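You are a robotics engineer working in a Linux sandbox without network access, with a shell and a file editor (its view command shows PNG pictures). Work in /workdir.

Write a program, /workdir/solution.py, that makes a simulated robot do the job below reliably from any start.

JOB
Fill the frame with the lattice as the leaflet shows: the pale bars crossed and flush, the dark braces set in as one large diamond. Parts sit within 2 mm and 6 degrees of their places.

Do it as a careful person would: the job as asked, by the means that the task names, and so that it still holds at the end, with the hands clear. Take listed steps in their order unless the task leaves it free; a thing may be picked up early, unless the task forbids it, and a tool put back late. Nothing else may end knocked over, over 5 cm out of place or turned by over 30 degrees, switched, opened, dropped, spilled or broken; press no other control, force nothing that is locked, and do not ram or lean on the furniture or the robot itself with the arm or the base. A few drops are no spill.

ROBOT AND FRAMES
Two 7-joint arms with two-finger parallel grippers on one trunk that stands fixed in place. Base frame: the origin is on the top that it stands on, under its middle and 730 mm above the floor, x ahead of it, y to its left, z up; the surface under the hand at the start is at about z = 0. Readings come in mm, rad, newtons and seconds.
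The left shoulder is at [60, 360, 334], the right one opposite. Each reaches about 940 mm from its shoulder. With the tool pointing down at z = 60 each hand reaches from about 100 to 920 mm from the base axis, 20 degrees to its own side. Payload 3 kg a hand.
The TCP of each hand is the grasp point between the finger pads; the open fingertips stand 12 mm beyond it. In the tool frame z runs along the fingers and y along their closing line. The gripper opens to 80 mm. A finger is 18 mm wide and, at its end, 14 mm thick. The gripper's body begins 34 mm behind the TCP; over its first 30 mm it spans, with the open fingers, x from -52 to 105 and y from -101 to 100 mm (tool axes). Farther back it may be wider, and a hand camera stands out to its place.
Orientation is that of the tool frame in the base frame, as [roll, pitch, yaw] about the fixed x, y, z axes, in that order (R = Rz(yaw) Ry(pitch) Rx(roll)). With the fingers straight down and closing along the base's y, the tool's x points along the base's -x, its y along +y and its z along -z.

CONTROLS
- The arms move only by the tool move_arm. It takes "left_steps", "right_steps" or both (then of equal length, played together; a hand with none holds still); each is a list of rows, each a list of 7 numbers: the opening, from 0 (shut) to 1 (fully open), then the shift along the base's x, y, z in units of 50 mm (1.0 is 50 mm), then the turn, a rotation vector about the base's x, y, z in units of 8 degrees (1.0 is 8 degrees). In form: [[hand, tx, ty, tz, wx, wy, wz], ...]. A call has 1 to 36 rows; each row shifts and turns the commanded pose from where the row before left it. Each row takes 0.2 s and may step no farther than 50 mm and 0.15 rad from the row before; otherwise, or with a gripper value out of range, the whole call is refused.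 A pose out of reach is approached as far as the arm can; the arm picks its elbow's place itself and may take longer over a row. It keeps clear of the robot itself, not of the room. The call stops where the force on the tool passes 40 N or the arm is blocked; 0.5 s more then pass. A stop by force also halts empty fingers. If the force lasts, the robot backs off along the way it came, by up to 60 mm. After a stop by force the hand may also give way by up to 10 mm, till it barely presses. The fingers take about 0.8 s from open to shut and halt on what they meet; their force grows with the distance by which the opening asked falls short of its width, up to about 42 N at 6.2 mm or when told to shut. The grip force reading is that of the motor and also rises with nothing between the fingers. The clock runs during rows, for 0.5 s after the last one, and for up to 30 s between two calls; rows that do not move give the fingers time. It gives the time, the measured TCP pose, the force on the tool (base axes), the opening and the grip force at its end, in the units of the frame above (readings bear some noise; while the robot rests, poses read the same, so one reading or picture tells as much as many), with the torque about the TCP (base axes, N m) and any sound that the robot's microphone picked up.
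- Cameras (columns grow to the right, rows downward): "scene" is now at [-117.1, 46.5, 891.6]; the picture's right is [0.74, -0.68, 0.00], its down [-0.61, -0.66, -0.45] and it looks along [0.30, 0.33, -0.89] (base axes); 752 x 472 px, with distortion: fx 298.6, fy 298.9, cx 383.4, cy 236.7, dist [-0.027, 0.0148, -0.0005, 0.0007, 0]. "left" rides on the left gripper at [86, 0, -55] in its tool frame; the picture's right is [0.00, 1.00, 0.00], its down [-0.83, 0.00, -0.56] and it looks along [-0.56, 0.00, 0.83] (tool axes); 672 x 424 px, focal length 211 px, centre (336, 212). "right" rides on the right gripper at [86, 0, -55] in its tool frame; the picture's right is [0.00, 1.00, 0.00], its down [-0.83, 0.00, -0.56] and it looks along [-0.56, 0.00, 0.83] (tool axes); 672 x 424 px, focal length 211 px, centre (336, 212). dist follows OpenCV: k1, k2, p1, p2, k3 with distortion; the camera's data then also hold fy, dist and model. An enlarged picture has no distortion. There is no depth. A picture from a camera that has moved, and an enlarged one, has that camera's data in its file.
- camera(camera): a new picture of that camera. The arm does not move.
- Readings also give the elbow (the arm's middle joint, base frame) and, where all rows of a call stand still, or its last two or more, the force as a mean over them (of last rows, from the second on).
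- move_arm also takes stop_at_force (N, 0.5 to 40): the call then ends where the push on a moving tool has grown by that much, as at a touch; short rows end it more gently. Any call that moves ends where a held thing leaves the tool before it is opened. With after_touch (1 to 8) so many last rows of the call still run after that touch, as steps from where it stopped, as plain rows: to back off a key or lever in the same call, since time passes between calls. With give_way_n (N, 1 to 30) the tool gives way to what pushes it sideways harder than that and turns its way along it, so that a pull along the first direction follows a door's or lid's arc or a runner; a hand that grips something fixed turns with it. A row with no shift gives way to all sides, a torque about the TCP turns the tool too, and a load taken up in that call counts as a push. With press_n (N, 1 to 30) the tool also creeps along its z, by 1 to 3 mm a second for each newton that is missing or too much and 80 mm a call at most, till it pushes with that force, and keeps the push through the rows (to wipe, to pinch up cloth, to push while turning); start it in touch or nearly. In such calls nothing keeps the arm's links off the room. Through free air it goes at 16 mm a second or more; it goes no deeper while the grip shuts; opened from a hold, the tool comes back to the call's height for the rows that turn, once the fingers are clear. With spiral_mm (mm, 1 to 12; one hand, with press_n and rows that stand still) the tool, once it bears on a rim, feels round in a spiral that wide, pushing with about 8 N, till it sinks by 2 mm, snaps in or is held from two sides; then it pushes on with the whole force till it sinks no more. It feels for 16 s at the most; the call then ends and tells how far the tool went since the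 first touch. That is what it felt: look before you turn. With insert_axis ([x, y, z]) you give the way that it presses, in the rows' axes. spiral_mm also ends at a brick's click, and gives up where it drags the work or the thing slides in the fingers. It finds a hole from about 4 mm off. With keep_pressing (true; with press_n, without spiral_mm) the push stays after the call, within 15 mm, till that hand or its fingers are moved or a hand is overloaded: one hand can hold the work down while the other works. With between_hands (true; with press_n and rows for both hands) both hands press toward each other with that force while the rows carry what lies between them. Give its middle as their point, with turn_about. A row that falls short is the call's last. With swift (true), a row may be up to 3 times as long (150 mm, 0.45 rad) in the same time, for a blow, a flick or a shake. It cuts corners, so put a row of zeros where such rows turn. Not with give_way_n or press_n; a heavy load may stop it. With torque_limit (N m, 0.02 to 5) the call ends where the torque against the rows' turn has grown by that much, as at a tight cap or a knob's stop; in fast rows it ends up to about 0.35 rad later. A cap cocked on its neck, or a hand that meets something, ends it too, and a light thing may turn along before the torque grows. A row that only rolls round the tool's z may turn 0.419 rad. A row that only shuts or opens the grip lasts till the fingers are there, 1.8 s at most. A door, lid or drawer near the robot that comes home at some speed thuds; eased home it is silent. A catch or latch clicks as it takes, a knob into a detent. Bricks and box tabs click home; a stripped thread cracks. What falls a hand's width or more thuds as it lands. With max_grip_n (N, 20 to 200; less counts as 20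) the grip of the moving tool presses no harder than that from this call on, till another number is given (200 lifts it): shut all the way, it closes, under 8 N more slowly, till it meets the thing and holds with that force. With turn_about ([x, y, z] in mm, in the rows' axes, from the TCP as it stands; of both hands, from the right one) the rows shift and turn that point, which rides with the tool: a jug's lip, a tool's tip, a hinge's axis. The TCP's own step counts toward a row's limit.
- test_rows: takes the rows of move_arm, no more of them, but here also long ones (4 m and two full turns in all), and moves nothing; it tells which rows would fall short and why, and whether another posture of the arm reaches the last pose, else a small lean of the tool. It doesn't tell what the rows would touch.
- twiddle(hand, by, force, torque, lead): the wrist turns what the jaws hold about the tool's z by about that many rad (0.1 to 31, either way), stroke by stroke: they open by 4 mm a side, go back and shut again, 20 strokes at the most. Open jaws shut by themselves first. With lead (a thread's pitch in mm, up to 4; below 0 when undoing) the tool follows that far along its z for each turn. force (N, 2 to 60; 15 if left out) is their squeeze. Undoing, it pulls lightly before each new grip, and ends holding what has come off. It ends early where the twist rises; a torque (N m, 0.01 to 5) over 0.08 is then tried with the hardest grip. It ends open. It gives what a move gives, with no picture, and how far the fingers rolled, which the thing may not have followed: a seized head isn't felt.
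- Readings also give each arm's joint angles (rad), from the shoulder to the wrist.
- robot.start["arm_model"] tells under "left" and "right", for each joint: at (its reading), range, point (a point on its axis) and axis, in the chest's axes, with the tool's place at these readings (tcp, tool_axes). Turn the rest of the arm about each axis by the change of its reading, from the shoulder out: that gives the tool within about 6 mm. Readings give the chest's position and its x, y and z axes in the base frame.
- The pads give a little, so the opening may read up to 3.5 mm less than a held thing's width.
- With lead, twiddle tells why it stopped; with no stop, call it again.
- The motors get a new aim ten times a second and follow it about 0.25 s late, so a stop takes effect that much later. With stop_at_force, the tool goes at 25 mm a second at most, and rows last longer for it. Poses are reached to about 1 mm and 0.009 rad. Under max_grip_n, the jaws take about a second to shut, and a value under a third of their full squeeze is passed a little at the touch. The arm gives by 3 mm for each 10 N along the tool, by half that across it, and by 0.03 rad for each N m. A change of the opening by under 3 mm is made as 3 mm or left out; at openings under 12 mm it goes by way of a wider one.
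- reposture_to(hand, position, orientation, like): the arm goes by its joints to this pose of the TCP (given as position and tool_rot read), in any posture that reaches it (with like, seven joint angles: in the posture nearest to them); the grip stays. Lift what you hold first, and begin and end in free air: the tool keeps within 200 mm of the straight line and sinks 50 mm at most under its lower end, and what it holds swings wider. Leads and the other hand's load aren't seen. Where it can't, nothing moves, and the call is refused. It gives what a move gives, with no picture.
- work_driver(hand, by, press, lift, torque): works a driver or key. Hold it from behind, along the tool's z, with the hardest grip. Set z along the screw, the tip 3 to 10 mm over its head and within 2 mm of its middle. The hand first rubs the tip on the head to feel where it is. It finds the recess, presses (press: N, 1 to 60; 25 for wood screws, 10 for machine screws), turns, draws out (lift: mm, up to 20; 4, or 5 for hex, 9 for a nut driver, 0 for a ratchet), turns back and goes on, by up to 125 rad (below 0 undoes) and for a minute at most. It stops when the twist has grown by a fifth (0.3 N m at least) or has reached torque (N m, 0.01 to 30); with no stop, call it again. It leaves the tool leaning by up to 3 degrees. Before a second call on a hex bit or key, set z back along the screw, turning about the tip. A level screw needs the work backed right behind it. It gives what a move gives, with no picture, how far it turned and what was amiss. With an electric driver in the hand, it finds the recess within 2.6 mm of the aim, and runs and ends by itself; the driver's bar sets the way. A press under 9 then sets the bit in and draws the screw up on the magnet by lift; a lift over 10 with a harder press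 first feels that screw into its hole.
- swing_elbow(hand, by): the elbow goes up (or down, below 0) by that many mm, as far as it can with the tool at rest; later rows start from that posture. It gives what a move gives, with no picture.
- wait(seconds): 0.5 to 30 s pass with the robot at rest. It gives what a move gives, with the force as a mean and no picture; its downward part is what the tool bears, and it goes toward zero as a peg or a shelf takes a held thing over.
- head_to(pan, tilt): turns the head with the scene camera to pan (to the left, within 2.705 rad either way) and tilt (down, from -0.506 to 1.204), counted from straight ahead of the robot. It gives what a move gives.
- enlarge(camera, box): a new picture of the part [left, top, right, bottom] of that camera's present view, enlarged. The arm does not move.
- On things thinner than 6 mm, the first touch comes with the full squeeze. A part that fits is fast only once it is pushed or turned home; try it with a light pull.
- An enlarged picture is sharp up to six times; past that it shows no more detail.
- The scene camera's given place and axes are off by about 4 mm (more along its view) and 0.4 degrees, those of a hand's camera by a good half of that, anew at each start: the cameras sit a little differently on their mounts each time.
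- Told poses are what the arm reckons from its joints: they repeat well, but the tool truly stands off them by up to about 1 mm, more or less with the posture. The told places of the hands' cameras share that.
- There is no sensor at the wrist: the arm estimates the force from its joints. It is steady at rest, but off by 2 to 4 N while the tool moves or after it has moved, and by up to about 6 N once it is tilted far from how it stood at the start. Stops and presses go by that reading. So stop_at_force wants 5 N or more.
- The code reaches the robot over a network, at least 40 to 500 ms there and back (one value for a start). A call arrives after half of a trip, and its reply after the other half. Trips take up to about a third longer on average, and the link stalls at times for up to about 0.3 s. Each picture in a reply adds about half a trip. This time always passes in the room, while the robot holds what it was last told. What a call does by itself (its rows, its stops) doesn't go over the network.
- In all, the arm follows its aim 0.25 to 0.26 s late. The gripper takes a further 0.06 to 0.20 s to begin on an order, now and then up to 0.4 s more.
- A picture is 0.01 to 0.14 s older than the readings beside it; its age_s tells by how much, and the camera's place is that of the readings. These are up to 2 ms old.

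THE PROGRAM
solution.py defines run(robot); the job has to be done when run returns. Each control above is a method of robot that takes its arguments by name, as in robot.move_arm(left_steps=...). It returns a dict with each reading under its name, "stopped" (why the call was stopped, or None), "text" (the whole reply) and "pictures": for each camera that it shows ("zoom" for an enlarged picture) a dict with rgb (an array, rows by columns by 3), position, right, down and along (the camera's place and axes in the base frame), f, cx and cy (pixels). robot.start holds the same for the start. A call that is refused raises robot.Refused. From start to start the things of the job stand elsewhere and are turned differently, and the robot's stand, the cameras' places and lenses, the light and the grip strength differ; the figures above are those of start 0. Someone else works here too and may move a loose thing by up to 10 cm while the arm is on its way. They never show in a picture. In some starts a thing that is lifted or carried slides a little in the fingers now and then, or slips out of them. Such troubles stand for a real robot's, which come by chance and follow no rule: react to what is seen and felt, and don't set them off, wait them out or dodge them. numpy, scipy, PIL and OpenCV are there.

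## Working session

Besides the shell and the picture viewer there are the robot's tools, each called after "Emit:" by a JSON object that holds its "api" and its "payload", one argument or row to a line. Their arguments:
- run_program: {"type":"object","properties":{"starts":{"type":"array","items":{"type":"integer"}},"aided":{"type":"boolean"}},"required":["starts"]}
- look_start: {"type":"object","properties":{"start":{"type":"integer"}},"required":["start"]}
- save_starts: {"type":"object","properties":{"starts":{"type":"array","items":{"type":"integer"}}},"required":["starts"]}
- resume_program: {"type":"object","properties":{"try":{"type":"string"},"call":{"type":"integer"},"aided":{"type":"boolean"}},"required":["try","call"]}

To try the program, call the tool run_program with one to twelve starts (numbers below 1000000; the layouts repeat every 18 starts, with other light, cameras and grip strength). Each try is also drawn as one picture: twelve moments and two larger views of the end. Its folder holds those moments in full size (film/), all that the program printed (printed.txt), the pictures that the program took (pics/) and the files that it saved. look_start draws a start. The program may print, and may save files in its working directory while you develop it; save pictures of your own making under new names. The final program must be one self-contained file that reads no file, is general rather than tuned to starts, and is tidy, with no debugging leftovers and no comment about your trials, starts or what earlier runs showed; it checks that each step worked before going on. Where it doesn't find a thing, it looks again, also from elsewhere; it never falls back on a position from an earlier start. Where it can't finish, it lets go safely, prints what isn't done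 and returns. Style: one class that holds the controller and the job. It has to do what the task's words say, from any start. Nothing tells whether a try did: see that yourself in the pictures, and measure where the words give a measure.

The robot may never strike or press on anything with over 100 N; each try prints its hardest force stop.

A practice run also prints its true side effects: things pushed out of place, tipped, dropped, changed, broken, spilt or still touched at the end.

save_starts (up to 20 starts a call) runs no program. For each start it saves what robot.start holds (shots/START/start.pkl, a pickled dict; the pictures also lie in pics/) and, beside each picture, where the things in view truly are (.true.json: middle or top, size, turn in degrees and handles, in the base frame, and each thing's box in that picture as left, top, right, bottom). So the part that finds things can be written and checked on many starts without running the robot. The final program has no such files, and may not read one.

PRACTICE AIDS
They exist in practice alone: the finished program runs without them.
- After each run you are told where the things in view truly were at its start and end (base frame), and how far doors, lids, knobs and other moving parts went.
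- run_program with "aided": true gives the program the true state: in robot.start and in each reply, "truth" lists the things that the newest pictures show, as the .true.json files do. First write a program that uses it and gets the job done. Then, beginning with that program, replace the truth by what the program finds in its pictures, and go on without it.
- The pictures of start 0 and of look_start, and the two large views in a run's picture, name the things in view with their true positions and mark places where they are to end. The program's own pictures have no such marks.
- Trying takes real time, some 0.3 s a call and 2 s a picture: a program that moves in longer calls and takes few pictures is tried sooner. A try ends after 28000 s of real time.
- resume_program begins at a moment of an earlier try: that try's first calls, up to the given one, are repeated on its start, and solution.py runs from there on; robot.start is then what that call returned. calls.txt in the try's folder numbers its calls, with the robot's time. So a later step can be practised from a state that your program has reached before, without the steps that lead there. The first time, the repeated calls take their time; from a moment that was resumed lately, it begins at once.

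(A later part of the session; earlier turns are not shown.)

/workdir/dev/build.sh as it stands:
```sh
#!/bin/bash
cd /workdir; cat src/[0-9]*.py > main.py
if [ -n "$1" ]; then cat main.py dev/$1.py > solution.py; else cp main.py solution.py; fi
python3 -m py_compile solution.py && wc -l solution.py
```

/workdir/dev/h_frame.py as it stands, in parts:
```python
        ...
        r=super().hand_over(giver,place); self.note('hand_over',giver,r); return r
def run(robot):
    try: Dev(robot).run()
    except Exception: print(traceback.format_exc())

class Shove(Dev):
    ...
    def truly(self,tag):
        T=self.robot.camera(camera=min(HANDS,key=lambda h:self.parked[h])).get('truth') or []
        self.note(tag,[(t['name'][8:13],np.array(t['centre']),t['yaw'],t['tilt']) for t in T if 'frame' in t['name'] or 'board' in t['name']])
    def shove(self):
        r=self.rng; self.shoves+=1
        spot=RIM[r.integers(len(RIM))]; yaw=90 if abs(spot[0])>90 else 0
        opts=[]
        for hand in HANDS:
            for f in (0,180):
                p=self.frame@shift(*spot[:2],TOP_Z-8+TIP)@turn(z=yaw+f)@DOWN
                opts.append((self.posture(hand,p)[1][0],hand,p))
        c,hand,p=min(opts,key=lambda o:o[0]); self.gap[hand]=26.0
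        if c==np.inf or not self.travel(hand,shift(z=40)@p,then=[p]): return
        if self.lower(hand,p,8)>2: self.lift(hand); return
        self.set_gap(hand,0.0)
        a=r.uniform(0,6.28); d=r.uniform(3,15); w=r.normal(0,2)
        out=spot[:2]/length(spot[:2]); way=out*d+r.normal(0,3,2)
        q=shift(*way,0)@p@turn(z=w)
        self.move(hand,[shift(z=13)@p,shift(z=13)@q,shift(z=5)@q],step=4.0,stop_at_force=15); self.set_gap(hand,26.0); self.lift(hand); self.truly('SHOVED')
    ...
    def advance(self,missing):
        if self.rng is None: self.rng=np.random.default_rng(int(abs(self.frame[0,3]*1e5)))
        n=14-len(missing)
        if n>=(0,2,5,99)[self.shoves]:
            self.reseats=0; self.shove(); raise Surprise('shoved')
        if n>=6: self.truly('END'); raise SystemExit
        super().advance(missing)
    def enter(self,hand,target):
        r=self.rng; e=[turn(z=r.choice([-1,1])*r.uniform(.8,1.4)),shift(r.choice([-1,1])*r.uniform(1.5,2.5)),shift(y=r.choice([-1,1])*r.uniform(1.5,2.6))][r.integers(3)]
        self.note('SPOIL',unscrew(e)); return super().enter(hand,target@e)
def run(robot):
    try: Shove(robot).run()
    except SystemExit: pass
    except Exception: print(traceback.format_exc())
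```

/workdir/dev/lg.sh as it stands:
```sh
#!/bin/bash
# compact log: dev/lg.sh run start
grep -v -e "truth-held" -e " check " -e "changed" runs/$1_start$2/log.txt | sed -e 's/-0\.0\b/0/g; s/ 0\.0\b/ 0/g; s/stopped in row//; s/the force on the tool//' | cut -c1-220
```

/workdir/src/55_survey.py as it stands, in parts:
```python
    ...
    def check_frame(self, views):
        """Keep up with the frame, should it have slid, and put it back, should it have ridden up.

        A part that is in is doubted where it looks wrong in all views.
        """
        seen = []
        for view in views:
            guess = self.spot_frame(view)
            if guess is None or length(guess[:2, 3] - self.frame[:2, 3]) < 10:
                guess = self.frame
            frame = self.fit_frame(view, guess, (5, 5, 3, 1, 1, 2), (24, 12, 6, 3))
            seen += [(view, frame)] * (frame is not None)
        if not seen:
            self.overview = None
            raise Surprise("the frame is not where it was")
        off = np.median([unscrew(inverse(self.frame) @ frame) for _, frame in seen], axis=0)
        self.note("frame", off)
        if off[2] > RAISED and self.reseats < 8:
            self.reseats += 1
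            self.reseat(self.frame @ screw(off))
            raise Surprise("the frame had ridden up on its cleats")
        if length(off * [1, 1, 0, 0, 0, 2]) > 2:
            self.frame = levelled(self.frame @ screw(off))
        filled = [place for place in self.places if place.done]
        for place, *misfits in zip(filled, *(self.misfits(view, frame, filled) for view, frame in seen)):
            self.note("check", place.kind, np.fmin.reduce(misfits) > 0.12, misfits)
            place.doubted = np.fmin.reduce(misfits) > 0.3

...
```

Emit:
{"api": "run_program", "payload": {
  "starts": [31,35],
  "aided": true
}}

```text
start 31: the program ran to its end; ended at 1727 s after 818 calls; force stops 0; side effects: none; picture: runs/037_start31/film.png
truly, at the start (base frame, mm): notched bar middle [284.0, 620.0, 19.0], turned -90.0 degrees; notched bar middle [326.0, 620.0, 19.0], turned -90.0 degrees; notched bar middle [368.0, 620.0, 19.0], turned -90.0 degrees; notched bar middle [410.0, 620.0, 19.0], turned -90.0 degrees; pointed brace middle [429.0, 67.0, 19.0], turned -45.0 degrees; pointed brace middle [482.0, 367.0, 3.0], turned -107.0 degrees; pointed brace middle [445.0, 176.0, 19.0], turned 23.0 degrees; pointed brace middle [308.0, 212.0, 19.0], turned 164.0 degrees; pointed brace middle [151.0, 12.0, 19.0], turned -146.0 degrees; pointed brace middle [185.0, 116.0, 19.0], turned 176.0 degrees; pointed brace middle [166.0, 79.0, 19.0], turned 148.0 degrees; pointed brace middle [288.0, 80.0, 19.0], turned 143.0 degrees; lattice panel leaflet middle [593.0, 377.0, 133.0], turned -89.0 degrees; lattice frame middle [293.0, 350.0, 20.0], turned -90.0 degrees; lattice panel parts board middle [305.0, 350.0, 8.0], turned -90.0 degrees
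truly, at the end (base frame, mm): notched bar middle [248.0, 351.0, 22.0], turned -90.0 degrees; notched bar middle [294.0, 351.0, 22.0], turned 90.0 degrees; notched bar middle [340.0, 351.0, 22.0], turned -90.0 degrees; notched bar middle [294.0, 397.0, 22.0], turned -180.0 degrees; notched bar middle [294.0, 351.0, 22.0], turned -180.0 degrees; notched bar middle [294.0, 305.0, 22.0], turned -180.0 degrees; pointed brace middle [429.0, 67.0, 19.0], turned -45.0 degrees; pointed brace middle [482.0, 367.0, 3.0], turned -107.0 degrees; pointed brace middle [445.0, 176.0, 19.0], turned 23.0 degrees; pointed brace middle [308.0, 212.0, 19.0], turned 164.0 degrees; pointed brace middle [151.0, 12.0, 19.0], turned -146.0 degrees; pointed brace middle [185.0, 116.0, 19.0], turned 176.0 degrees; pointed brace middle [166.0, 79.0, 19.0], turned 148.0 degrees; pointed brace middle [288.0, 80.0, 19.0], turned 143.0 degrees

start 35: the program ran to its end; ended at 1049 s after 596 calls; force stops 1, the hardest at 40 N; side effects: none; picture: runs/037_start35/film.png
truly, at the start (base frame, mm): notched bar middle [183.0, 645.0, 11.0], turned 58.0 degrees; notched bar middle [292.0, 620.0, 19.0], turned -90.0 degrees; notched bar middle [334.0, 620.0, 19.0], turned -90.0 degrees; notched bar middle [376.0, 620.0, 19.0], turned -90.0 degrees; notched bar middle [418.0, 620.0, 19.0], turned -90.0 degrees; notched bar middle [460.0, 620.0, 19.0], turned -90.0 degrees; pointed brace middle [402.0, 57.0, 19.0], turned -3.0 degrees; pointed brace middle [498.0, 321.0, 19.0], turned -148.0 degrees; pointed brace middle [496.0, 378.0, 19.0], turned -28.0 degrees; pointed brace middle [461.0, 165.0, 19.0], turned -74.0 degrees; pointed brace middle [357.0, -45.0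, 17.0], turned -87.0 degrees; pointed brace middle [181.0, 231.0, 8.0], turned 145.0 degrees; pointed brace middle [435.0, 0.0, 19.0], turned -22.0 degrees; pointed brace middle [189.0, 30.0, 16.0], turned 5.0 degrees; lattice panel leaflet middle [651.0, 335.0, 133.0], turned -90.0 degrees; lattice frame middle [343.0, 350.0, 20.0], turned -90.0 degrees
truly, at the end (base frame, mm): notched bar middle [298.0, 351.0, 22.0], turned 90.0 degrees; notched bar middle [344.0, 351.0, 22.0], turned -90.0 degrees; notched bar middle [390.0, 351.0, 22.0], turned -90.0 degrees; notched bar middle [344.0, 304.0, 22.0], turned 180.0 degrees; notched bar middle [344.0, 351.0, 22.0], turned 180.0 degrees; notched bar middle [344.0, 397.0, 22.0], turned 180.0 degrees; pointed brace middle [402.0, 57.0, 19.0], turned -3.0 degrees; pointed brace middle [498.0, 321.0, 19.0], turned -148.0 degrees; pointed brace middle [496.0, 378.0, 19.0], turned -28.0 degrees; pointed brace middle [461.0, 165.0, 19.0], turned -74.0 degrees; pointed brace middle [357.0, -45.0, 17.0], turned -87.0 degrees; pointed brace middle [181.0, 231.0, 8.0], turned 145.0 degrees; pointed brace middle [435.0, 0.0, 19.0], turned -23.0 degrees; pointed brace middle [189.0, 30.0, 16.0], turned 5.0 degrees
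```

```bash
cd /workdir; cat > dev/bed.sh <<'E'
r=$1; shift
for s in "$@"; do echo == $s; dev/lg.sh $r $s | grep -E "CAUGHT|SHOVED|rubbed|Looking|press|stop.*passed| frame \[" | sed -e 's/(panel[^)]*)//; s/ \(left\|right\) [0-9.]* \[.*//; s/#[0-9]* *//' | awk '/CAUGHT|SHOVED/{printf "\n"} {printf "%s | ", $0}' | sed 's/[0-9]* press//g; s/\.00//g; s/\.0 / /g; s/\.0]/]/g' | cut -c1-620; echo; done
E
chmod +x dev/bed.sh; dev/bed.sh 037 31 35
```

```text
== 31
 103 frame [0 0.7 0.1 0 0.2 0] |   0.20 -0.29 |   -0.10 -0.09 |   0 -0.30 |   0.20 -0.39 |   -0.10 -0.40 |   -0.10 -0.39 | 
 526 CAUGHT ((bar [297 303 32] 180 177) (frame [293 350 20] -90 0) ) |   3.70 -0.24 |   14.40 -0.08 |  592 rubbed ((frame [293 350 20] -90 0) ) |   -0.20 -0.14 |   -0.10 -0.08 | 
 682 CAUGHT ((bar [291 351 32] 180 177) (frame [293 350 20] -90 0) ) |   14.60 -0.34 |   3.60 0.01 |  744 rubbed ((bar [291 350 32] -180 177)) |  770 rubbed ((frame [293 350 20] -90 0) ) |   -0.30 -0.14 |   -0.20 0.01 | 
 846 CAUGHT ((bar [297 397 32] 180 177) (frame [294 351 20] -90 0) ) |   4.10 -0.44 |   14.70 -0.18 |  914 rubbed ((frame [293 350 20] -90 0) ) |   -0.30 -0.14 |   0 -0.18 | Looking again: the left hand does not hold its bar. | 1045 frame [0.1 1.5 0.3 0 -0.1 0] | Looking again: the left hand does not hold its bar. | 1194 frame [-0.3 1.4 0.5 0 -0.4 -0.2] | 
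1243 CAUGHT ((bar [291 305 32] 180 177) (frame [293 351 20] -90 0) ) |  14.30 -0.24 |  3.80 0.12 | 1321 rubbed ((frame [293 351 20] -90 0) ) |  0 -0.30 |  0 -0.50 | 
1435 CAUGHT ((bar [292 350 32] -180 177) (frame [293 350 20] -90 0) ) |  14.60 -0.44 |  4 -0.19 | 1495 rubbed ((bar [291 350 32] -180 177)) | 1521 rubbed ((frame [293 350 20] -90 0) ) |  -0.10 -0.34 |  0.20 -0.19 | 
1604 CAUGHT ((bar [294 397 32] -179 177) (frame [293 351 20] -90 0) ) |  4.10 -0.44 |  14.70 -0.18 | 1670 rubbed ((frame [293 351 20] -90 0) ) |  -0.30 -0.34 |  -0.10 -0.18 | 

== 35
  87 frame [0.7 -0.2 0.2 0 -0.4 -0.5] |   -0.10 0 |   -0.20 0.10 |   0 -0.29 |   0 -0.09 |   0 0.20 |   0.20 0.41 | 
 402 CAUGHT ((bar [344 304 26] -180 178)  (frame [343 350 20] -90 0)) |   0 -0.29 |   0.20 -0.28 | 
 475 CAUGHT ((bar [341 351 32] 180 177) (frame [343 350 20] -90 0) ) |   14.70 -0.19 |   3.90 0.12 |  531 rubbed ((frame [343 350 20] -90 0) ) |   0 -0.34 |   -0.50 0.32 | 
 597 CAUGHT ((bar [344 396 31] -179 176) (frame [344 351 20] -90 0) ) |   0.20 -0.39 |   -0.10 -0.08 | 
 739 CAUGHT ((bar [346 303 32] 179 177) (frame [343 350 20] -90 0) ) |   3.80 -0.19 |   14.90 -0.38 |  790 stop left row 26 (left hand): F passed its l [-0.4 -0.1 -14.7] (0.60 1 0.10) |  792 rubbed ((frame [343 350 20] -90 0) ) |   -0.40 -0.19 |   0.10 -0.18 | 
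 888 CAUGHT ((bar [344 350 29] 180 179) (frame [344 350 20] -90 0) ) |   0 -0.29 |   -0.10 -0.08 | 
 950 CAUGHT ((bar [342 397 32] 180 177) (frame [344 350 20] -90 0) ) |   14.50 -0.29 |   4.60 -0.38 | 1002 rubbed ((frame [344 350 20] -90 0) ) |  0.10 -0.39 |  0 -0.18 | 
```

```bash
cd /workdir; sed -i 's/self.frame\[:2, 3\]) < 10:/self.frame[:2, 3]) < 16:/' src/55_survey.py; python3 - <<'E'
s=open('/workdir/dev/h_frame.py').read()
i=s.index("    def enter(self,hand,target):"); j=s.index("def run(robot):",i)
s=s[:i]+s[j:]
s=s.replace("if n>=(0,2,5,99)[self.shoves]:","if n>=(0,0,1,2,3,4,99)[self.shoves]:").replace("if n>=6: self.truly('END')","if n>=5: self.truly('END')").replace("d=r.uniform(3,15)","d=r.uniform(3,15) if self.shoves%3 else r.uniform(20,45)")
open('/workdir/dev/h_frame.py','w').write(s)
E
dev/build.sh h_frame
```

```text
1670 solution.py
```

Emit:
{"api": "run_program", "payload": {
  "starts": [22,31,29],
  "aided": true
}}

```text
start 22: the program ran to its end; ended at 1335 s after 829 calls; force stops 3, the hardest at 40 N; side effects: none; picture: runs/038_start22/film.png
truly, at the start (base frame, mm): notched bar middle [188.0, 99.0, 17.0], turned 138.0 degrees; notched bar middle [292.0, 170.0, 19.0], turned -90.0 degrees; notched bar middle [334.0, 170.0, 19.0], turned -90.0 degrees; notched bar middle [376.0, 170.0, 19.0], turned -90.0 degrees; notched bar middle [418.0, 170.0, 19.0], turned -90.0 degrees; notched bar middle [460.0, 170.0, 19.0], turned -90.0 degrees; pointed brace middle [191.0, -49.0, 8.0], turned -86.0 degrees; pointed brace middle [493.0, -301.0, 19.0], turned -67.0 degrees; pointed brace middle [334.0, -265.0, 19.0], turned 112.0 degrees; pointed brace middle [425.0, -248.0, 19.0], turned -88.0 degrees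; pointed brace middle [464.0, -481.0, 19.0], turned 24.0 degrees; pointed brace middle [201.0, -361.0, 19.0], turned 137.0 degrees; pointed brace middle [499.0, -433.0, 19.0], turned -166.0 degrees; pointed brace middle [299.0, -348.0, 19.0], turned 117.0 degrees; lattice panel leaflet middle [644.0, -103.0, 133.0], turned -92.0 degrees; lattice frame middle [343.0, -100.0, 20.0], turned -90.0 degrees
truly, at the end (base frame, mm): notched bar middle [389.0, -100.0, 22.0], turned 90.0 degrees; notched bar middle [343.0, -100.0, 22.0], turned -90.0 degrees; notched bar middle [297.0, -100.0, 22.0], turned -90.0 degrees; notched bar middle [376.0, 170.0, 19.0], turned -90.0 degrees; notched bar middle [343.0, -100.0, 22.0], turned 0.0 degrees; notched bar middle [343.0, -54.0, 22.0], turned 0.0 degrees; pointed brace middle [191.0, -49.0, 8.0], turned -86.0 degrees; pointed brace middle [493.0, -301.0, 19.0], turned -67.0 degrees; pointed brace middle [334.0, -265.0, 19.0], turned 112.0 degrees; pointed brace middle [425.0, -248.0, 19.0], turned -89.0 degrees; pointed brace middle [464.0, -481.0, 19.0], turned 24.0 degrees; pointed brace middle [201.0, -361.0, 19.0], turned 137.0 degrees; pointed brace middle [499.0, -433.0, 19.0], turned -166.0 degrees; pointed brace middle [299.0, -348.0, 19.0], turned 117.0 degrees

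start 31: the program ran to its end; ended at 1751 s after 916 calls; force stops 1, the hardest at 40 N; side effects: none; picture: runs/038_start31/film.png
truly, at the start (base frame, mm): notched bar middle [284.0, 620.0, 19.0], turned -90.0 degrees; notched bar middle [326.0, 620.0, 19.0], turned -90.0 degrees; notched bar middle [368.0, 620.0, 19.0], turned -90.0 degrees; notched bar middle [410.0, 620.0, 19.0], turned -90.0 degrees; pointed brace middle [429.0, 67.0, 19.0], turned -45.0 degrees; pointed brace middle [482.0, 367.0, 3.0], turned -107.0 degrees; pointed brace middle [445.0, 176.0, 19.0], turned 23.0 degrees; pointed brace middle [308.0, 212.0, 19.0], turned 164.0 degrees; pointed brace middle [151.0, 12.0, 19.0], turned -146.0 degrees; pointed brace middle [185.0, 116.0, 19.0], turned 176.0 degrees; pointed brace middle [166.0, 79.0, 19.0], turned 148.0 degrees; pointed brace middle [288.0, 80.0, 19.0], turned 143.0 degrees; lattice panel leaflet middle [593.0, 377.0, 133.0], turned -89.0 degrees; lattice frame middle [293.0, 350.0, 20.0], turned -90.0 degrees; lattice panel parts board middle [305.0, 350.0, 8.0], turned -90.0 degrees
truly, at the end (base frame, mm): notched bar middle [247.0, 350.0, 22.0], turned -90.0 degrees; notched bar middle [293.0, 350.0, 22.0], turned 90.0 degrees; notched bar middle [339.0, 350.0, 22.0], turned -90.0 degrees; notched bar middle [293.0, 304.0, 22.0], turned 180.0 degrees; notched bar middle [293.0, 350.0, 22.0], turned 180.0 degrees; notched bar middle [410.0, 620.0, 19.0], turned -90.0 degrees; pointed brace middle [429.0, 67.0, 19.0], turned -45.0 degrees; pointed brace middle [482.0, 367.0, 3.0], turned -107.0 degrees; pointed brace middle [445.0, 176.0, 19.0], turned 23.0 degrees; pointed brace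 middle [308.0, 212.0, 19.0], turned 164.0 degrees; pointed brace middle [151.0, 12.0, 19.0], turned -146.0 degrees; pointed brace middle [185.0, 116.0, 19.0], turned 176.0 degrees; pointed brace middle [166.0, 79.0, 19.0], turned 148.0 degrees; pointed brace middle [288.0, 80.0, 19.0], turned 143.0 degrees

start 29: the program ran to its end; ended at 2201 s after 1122 calls; force stops 0; side effects: none; picture: runs/038_start29/film.png
truly, at the start (base frame, mm): notched bar middle [186.0, 294.0, 10.0], turned 73.0 degrees; notched bar middle [292.0, 270.0, 19.0], turned -90.0 degrees; notched bar middle [334.0, 270.0, 19.0], turned -90.0 degrees; notched bar middle [376.0, 270.0, 19.0], turned -90.0 degrees; notched bar middle [418.0, 270.0, 19.0], turned -90.0 degrees; notched bar middle [460.0, 270.0, 19.0], turned -90.0 degrees; pointed brace middle [323.0, -403.0, 15.0], turned 95.0 degrees; pointed brace middle [369.0, -152.0, 19.0], turned -169.0 degrees; pointed brace middle [525.0, -200.0, 3.0], turned 96.0 degrees; pointed brace middle [503.0, -68.0, 19.0], turned 70.0 degrees; pointed brace middle [407.0, -386.0, 19.0], turned 5.0 degrees; pointed brace middle [247.0, -388.0, 19.0], turned 41.0 degrees; pointed brace middle [268.0, -168.0, 19.0], turned -121.0 degrees; pointed brace middle [302.0, -247.0, 19.0], turned -155.0 degrees; lattice panel leaflet middle [640.0, 0.0, 133.0], turned -90.0 degrees; lattice frame middle [343.0, 0.0, 20.0], turned -90.0 degrees
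truly, at the end (base frame, mm): notched bar middle [390.0, 0.0, 22.0], turned -90.0 degrees; notched bar middle [343.0, 0.0, 22.0], turned -90.0 degrees; notched bar middle [297.0, -1.0, 22.0], turned -90.0 degrees; notched bar middle [376.0, 270.0, 19.0], turned -90.0 degrees; notched bar middle [344.0, 0.0, 22.0], turned 0.0 degrees; notched bar middle [343.0, 46.0, 22.0], turned -180.0 degrees; pointed brace middle [323.0, -403.0, 15.0], turned 95.0 degrees; pointed brace middle [369.0, -152.0, 19.0], turned -169.0 degrees; pointed brace middle [525.0, -200.0, 3.0], turned 96.0 degrees; pointed brace middle [503.0, -68.0, 19.0], turned 70.0 degrees; pointed brace middle [407.0, -386.0, 19.0], turned 5.0 degrees; pointed brace middle [247.0, -388.0, 19.0], turned 41.0 degrees; pointed brace middle [268.0, -168.0, 19.0], turned -121.0 degrees; pointed brace middle [302.0, -247.0, 19.0], turned -155.0 degrees
```

```bash
cd /workdir && wc -l src/*.py && cat dev/build.sh && dev/bed.sh 038 22 31 29
```

```text
  141 src/00_head.py
   70 src/10_kin.py
  126 src/20_motion.py
   54 src/30_view.py
  101 src/40_fit.py
  253 src/45_parts.py
   86 src/50_map.py
  100 src/55_survey.py
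  228 src/60_plan.py
  325 src/70_skills.py
   96 src/80_job.py
    3 src/99_tail.py
 1583 total
#!/bin/bash
cd /workdir; cat src/[0-9]*.py > main.py
if [ -n "$1" ]; then cat main.py dev/$1.py > solution.py; else cp main.py solution.py; fi
python3 -m py_compile solution.py && wc -l solution.py
== 22
  86 frame [0.1 0.3 -0.1 -0.1 0.1 0] | 
 118 SHOVED ((frame [347 -100 23] -90 1) ) | Looking again: shoved. |  155 frame [4.5 0.3 2.8 0.1 -1.2 -0.6] |  170 stop right row 14 (right hand): F passed its  [0.6 -0.7 -5] (-1 1 1.70) |  172 rubbed ( (frame [343 -100 20] -90 0)) | Looking again: the frame had ridden up on its cleats. |  207 frame [0.1 0.3 0.2 -0.3 0.1 -0.2] | 
 233 SHOVED ((frame [346 -97 24] -91 2) ) | Looking again: shoved. |  268 frame [2.8 4.1 4.3 1.1 -0.8 -1.4] |  285 rubbed ((frame [343 -100 21] -91 1) ) | Looking again: the frame had ridden up on its cleats. |  320 frame [0.6 -0.5 1.7 -0.5 -0.5 -0.7] |   -0.50 1.30 |   0.50 0.70 | 
 429 SHOVED ((frame [365 -75 25] -89 0) ) | Looking again: shoved. |  463 frame [21.7 25 4.9 -0.2 0.4 1.3] |  478 rubbed ((frame [352 -88 25] -85 2) ) | Looking again: the frame had ridden up on its cleats. |  513 frame [9.8 12.6 4.6 1 -1 5.2] |  530 rubbed ((frame [343 -100 21] -89 1) ) | Looking again: the frame had ridden up on its cleats. |  565 frame [-1 0.5 1.5 0.5 0.3 0.5] |   -0.20 -0.38 |   -0.10 -0.50 | 
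 662 SHOVED ((frame [343 -104 23] -90 1) ) | Looking again: shoved. |  697 frame [-1.1 -4.3 3 -1.4 -0.5 0.1] |  712 rubbed ((frame [343 -100 20] -90 0) ) | Looking again: the frame had ridden up on its cleats. |  745 frame [0 0.4 0.4 0 -0.2 0.3] |   0 -0.50 |   0 -0.40 | 
 832 SHOVED ((frame [341 -97 24] -88 1) ) | Looking again: shoved. |  866 frame [-2.7 3.8 4 1.2 0.7 1.7] |  880 stop right row 13 (right hand): F passed its  [-3.3 2.1 -3.4] (-0.40 2.50 -1.20) |  881 rubbed ((frame [343 -99 22] -89 1) ) | Looking again: the frame had ridden up on its cleats. |  916 frame [0.3 1 2 0.4 -0.6 0.6] |  930 rubbed ((frame [343 -100 20] -90 0) ) | Looking again: the frame had ridden up on its cleats. |  963 frame [-0.6 0.3 0.4 0 -0.1 0.3] |  0.10 -0.60 |  0.10 -0.50 | 
1063 SHOVED ((frame [364 -77 25] -88 0) ) | Looking again: shoved. | 1099 frame [20.4 23.4 5 -0.2 0.1 1.8] | 1113 rubbed ((frame [355 -89 25] -94 2) ) | Looking again: the frame had ridden up on its cleats. | 1150 frame [13 11.8 5.3 1.2 -1.3 -3.9] | 1163 stop left row 12 (left hand): F passed its l [10.3 4.3 -0.2] (0.70 -1.50 1) | 1165 rubbed ((frame [352 -100 23] -89 1) ) | Looking again: the frame had ridden up on its cleats. | 1200 frame [8.6 0.5 3.1 0 -1.4 0.5] | 1216 rubbed ( (frame [343 -100 20] -90 0)) | Looking again: the frame had ridden up on its cleats. | 1250 frame [0 0.2 0.8 0 -0.3 -0.3] |  0.10 -0.5

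== 31
 103 frame [-0.3 1 -0.1 0 0.1 -0.1] | Looking again: shoved. |  168 frame [0 0.7 0.3 0.1 -0.1 0] | Looking again: shoved. |  230 frame [0 0.7 0.2 -0.1 -0.1 -0.1] |   0 -0.09 |   0.10 -0.09 | 
 347 SHOVED ((frame [316 339 25] -91 2) ) | Looking again: shoved. |  389 frame [22.9 -10.7 4.5 -1.2 -0.9 -1.1] |  406 rubbed ((frame [298 347 24] -88 2) ) | Looking again: the frame had ridden up on its cleats. |  448 frame [5.4 -3.1 4.6 -1.2 -1.1 1.5] |  465 rubbed ((frame [294 351 22] -89 1) ) | Looking again: the frame had ridden up on its cleats. |  507 frame [1.1 1.5 1.8 0.4 -0.6 0.6] |  523 rubbed ( (frame [293 350 20] -90 0)) | Looking again: the frame had ridden up on its cleats. |  567 frame [-0.2 0.6 0.1 0 0 0.3] |   0.30 -0.50 |   -0.30 -0.09 | 
 720 SHOVED ((frame [303 352 24] -88 2) ) | Looking again: shoved. |  763 frame [10 2.7 4.2 0.8 -1.4 1.7] |  784 stop left row 4 (left hand): F passed its li [12.5 7.8 0.2] (0.20 0.70 3.20) |  786 rubbed ((frame [302 351 24] -88 1) ) | Looking again: the frame had ridden up on its cleats. |  830 frame [9.2 2.1 4.4 0.4 -1.1 1.8] |  855 rubbed ((frame [296 350 23] -89 1) ) | Looking again: the frame had ridden up on its cleats. |  897 frame [3.3 0.8 3.5 -0.3 -1.5 1.1] |  913 rubbed ( (frame [293 350 20] -90 0)) | Looking again: the frame had ridden up on its cleats. |  955 frame [0.4 0.6 0.3 -0.1 -0.2 0.1] |  0.20 
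1131 SHOVED ((frame [295 359 24] -92 1) ) | Looking again: shoved. | 1173 frame [1.9 10.4 4.7 0.8 -0.9 -2.5] | 1199 rubbed ((frame [293 352 23] -91 1) ) | Looking again: the frame had ridden up on its cleats. | 1242 frame [0.2 3 3.1 1.3 -0.5 -0.7] | 1266 rubbed ((frame [293 350 20] -90 0) ) | Looking again: the frame had ridden up on its cleats. | 1309 frame [-0.2 0.5 0.3 0 -0.2 -0.4] |  -0.10 -0.24 |  -0.10 -0.18 | 
1425 SHOVED ((frame [322 362 25] -87 0) ) | Looking again: shoved. | 1467 frame [29.1 12.4 5.5 -0.1 -0.2 3.2] | 1484 rubbed ((frame [299 356 24] -94 2) ) | Looking again: the frame had ridden up on its cleats. | 1526 frame [5.7 7.4 4.6 0.9 -1.4 -4] | 1545 rubbed ((frame [294 350 21] -91 1) ) | Looking again: the frame had ridden up on its cleats. | 1588 frame [0.6 -0.1 2 -0.2 -0.8 -0.9] | 1604 rubbed ( (frame [293 350 20] -90 0)) | Looking again: the frame had ridden up on its cleats. | 1646 frame [-0.1 0.7 0.6 0 -0.2 -0.5] |  -0.10 -0.24 |  0.20 -0.29 | 

== 29
 110 frame [-0.1 0.2 -0.2 0 -0.4 0] | 
 143 SHOVED ((frame [351 1 24] -92 2) ) | Looking again: shoved. |  184 frame [9.1 0.7 4.2 1.1 -1.3 -1.6] |  204 rubbed ((frame [342 0 22] -91 0) ) | Looking again: the frame had ridden up on its cleats. |  253 frame [-0.4 0 2.1 -0.1 -0.1 -0.9] |  272 rubbed ((frame [342 1 21] -91 1) ) | Looking again: the frame had ridden up on its cleats. |  313 frame [0.2 -0.3 1.2 0.2 0 -0.6] | 
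 368 SHOVED ((frame [330 1 25] -87 0) ) | Looking again: shoved. |  409 frame [-11.8 0 4.7 -0.1 -0.3 3] |  427 rubbed ( (frame [332 0 25] -88 0)) | Looking again: the frame had ridden up on its cleats. |  466 frame [-10.6 0.2 5 0 -0.2 2.5] |  484 rubbed ( (frame [335 0 23] -89 1)) | Looking again: the frame had ridden up on its cleats. |  524 frame [-7.8 -1 3.1 0.2 0.7 1.4] |  543 rubbed ((frame [342 -1 20] -90 0) ) | Looking again: the frame had ridden up on its cleats. |  583 frame [-0.4 -0.2 0.1 0 -0.2 0] |   0.20 -0.20 |   0 -0.10 | 
 716 SHOVED ((frame [309 14 25] -88 0) ) | Looking again: shoved. |  764 frame [-33.9 13.9 4.7 0 -0.3 2.2] |  783 rubbed ( (frame [329 8 25] -95 2)) | Looking again: the frame had ridden up on its cleats. |  823 frame [-13 7.7 4.5 1.1 1 -4.5] |  845 rubbed ((frame [343 0 22] -91 0) ) | Looking again: the frame had ridden up on its cleats. |  886 frame [0.4 0.2 2.1 -0.2 0 -1.2] |  904 rubbed ((frame [343 0 22] -91 0) ) | Looking again: the frame had ridden up on its cleats. |  946 frame [1.3 -0.8 1.8 0 0 -0.9] |  0 -0.18 |  0.20 -0.30 | 
1075 SHOVED ((frame [356 -4 25] -95 0) ) | Looking again: shoved. | 1117 frame [12.2 -4 4.9 -0.1 -0.4 -3.9] | 1137 rubbed ((frame [346 5 24] -93 1) ) | Looking again: the frame had ridden up on its cleats. | 1178 frame [1.3 6.2 4.3 0.8 -1.2 -2.2] | 1196 rubbed ((frame [343 0 24] -91 1) ) | Looking again: the frame had ridden up on its cleats. | 1237 frame [0 0.2 3.3 0.7 -0.4 -0.4] | 1255 rubbed ((frame [343 0 22] -91 0) ) | Looking again: the frame had ridden up on its cleats. | 1296 frame [-1.5 0.8 2.1 0 -0.4 -0.4] | 1313 rubbed ( (frame [343 0 21] -91 1)) | Looking again: the frame had ridden up on its cleats. 
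1598 SHOVED ((frame [353 -2 25] -89 2) ) | Looking again: shoved. | 1639 frame [10.2 -2.4 4.2 -1.2 -1.3 2.3] | 1658 rubbed ((frame [344 1 21] -90 1) ) | Looking again: the frame had ridden up on its cleats. | 1697 frame [0.1 1.7 1.3 -0.1 -0.8 0.9] |  0.20 0.40 |  -0.10 2.10 | Looking again: the frame feels too high. | 1835 frame [1.3 -1.2 0.7 0 -0.6 0] | 
1875 SHOVED ((frame [307 -25 25] -88 0) ) | Looking again: shoved. | 1917 frame [-37 -26.6 4.8 0.1 -0.5 1.8] | 1935 rubbed ( (frame [324 -16 25] -81 2)) | Looking again: the frame had ridden up on its cleats. | 1975 frame [-20.4 -17.5 5.5 -0.9 0.9 8.7] | 1996 rubbed ((frame [344 -2 23] -90 1) ) | Looking again: the frame had ridden up on its cleats. | 2037 frame [0.5 -4.1 2.5 -1.3 -0.1 0.3] | 2055 rubbed ((frame [343 0 20] -90 0) ) | Looking again: the frame had ridden up on its cleats. | 2093 frame [-1.5 -0.6 0.4 0.3 -0.1 0.3] |  0.10 0.10 |  0.10 0.10 | 
```

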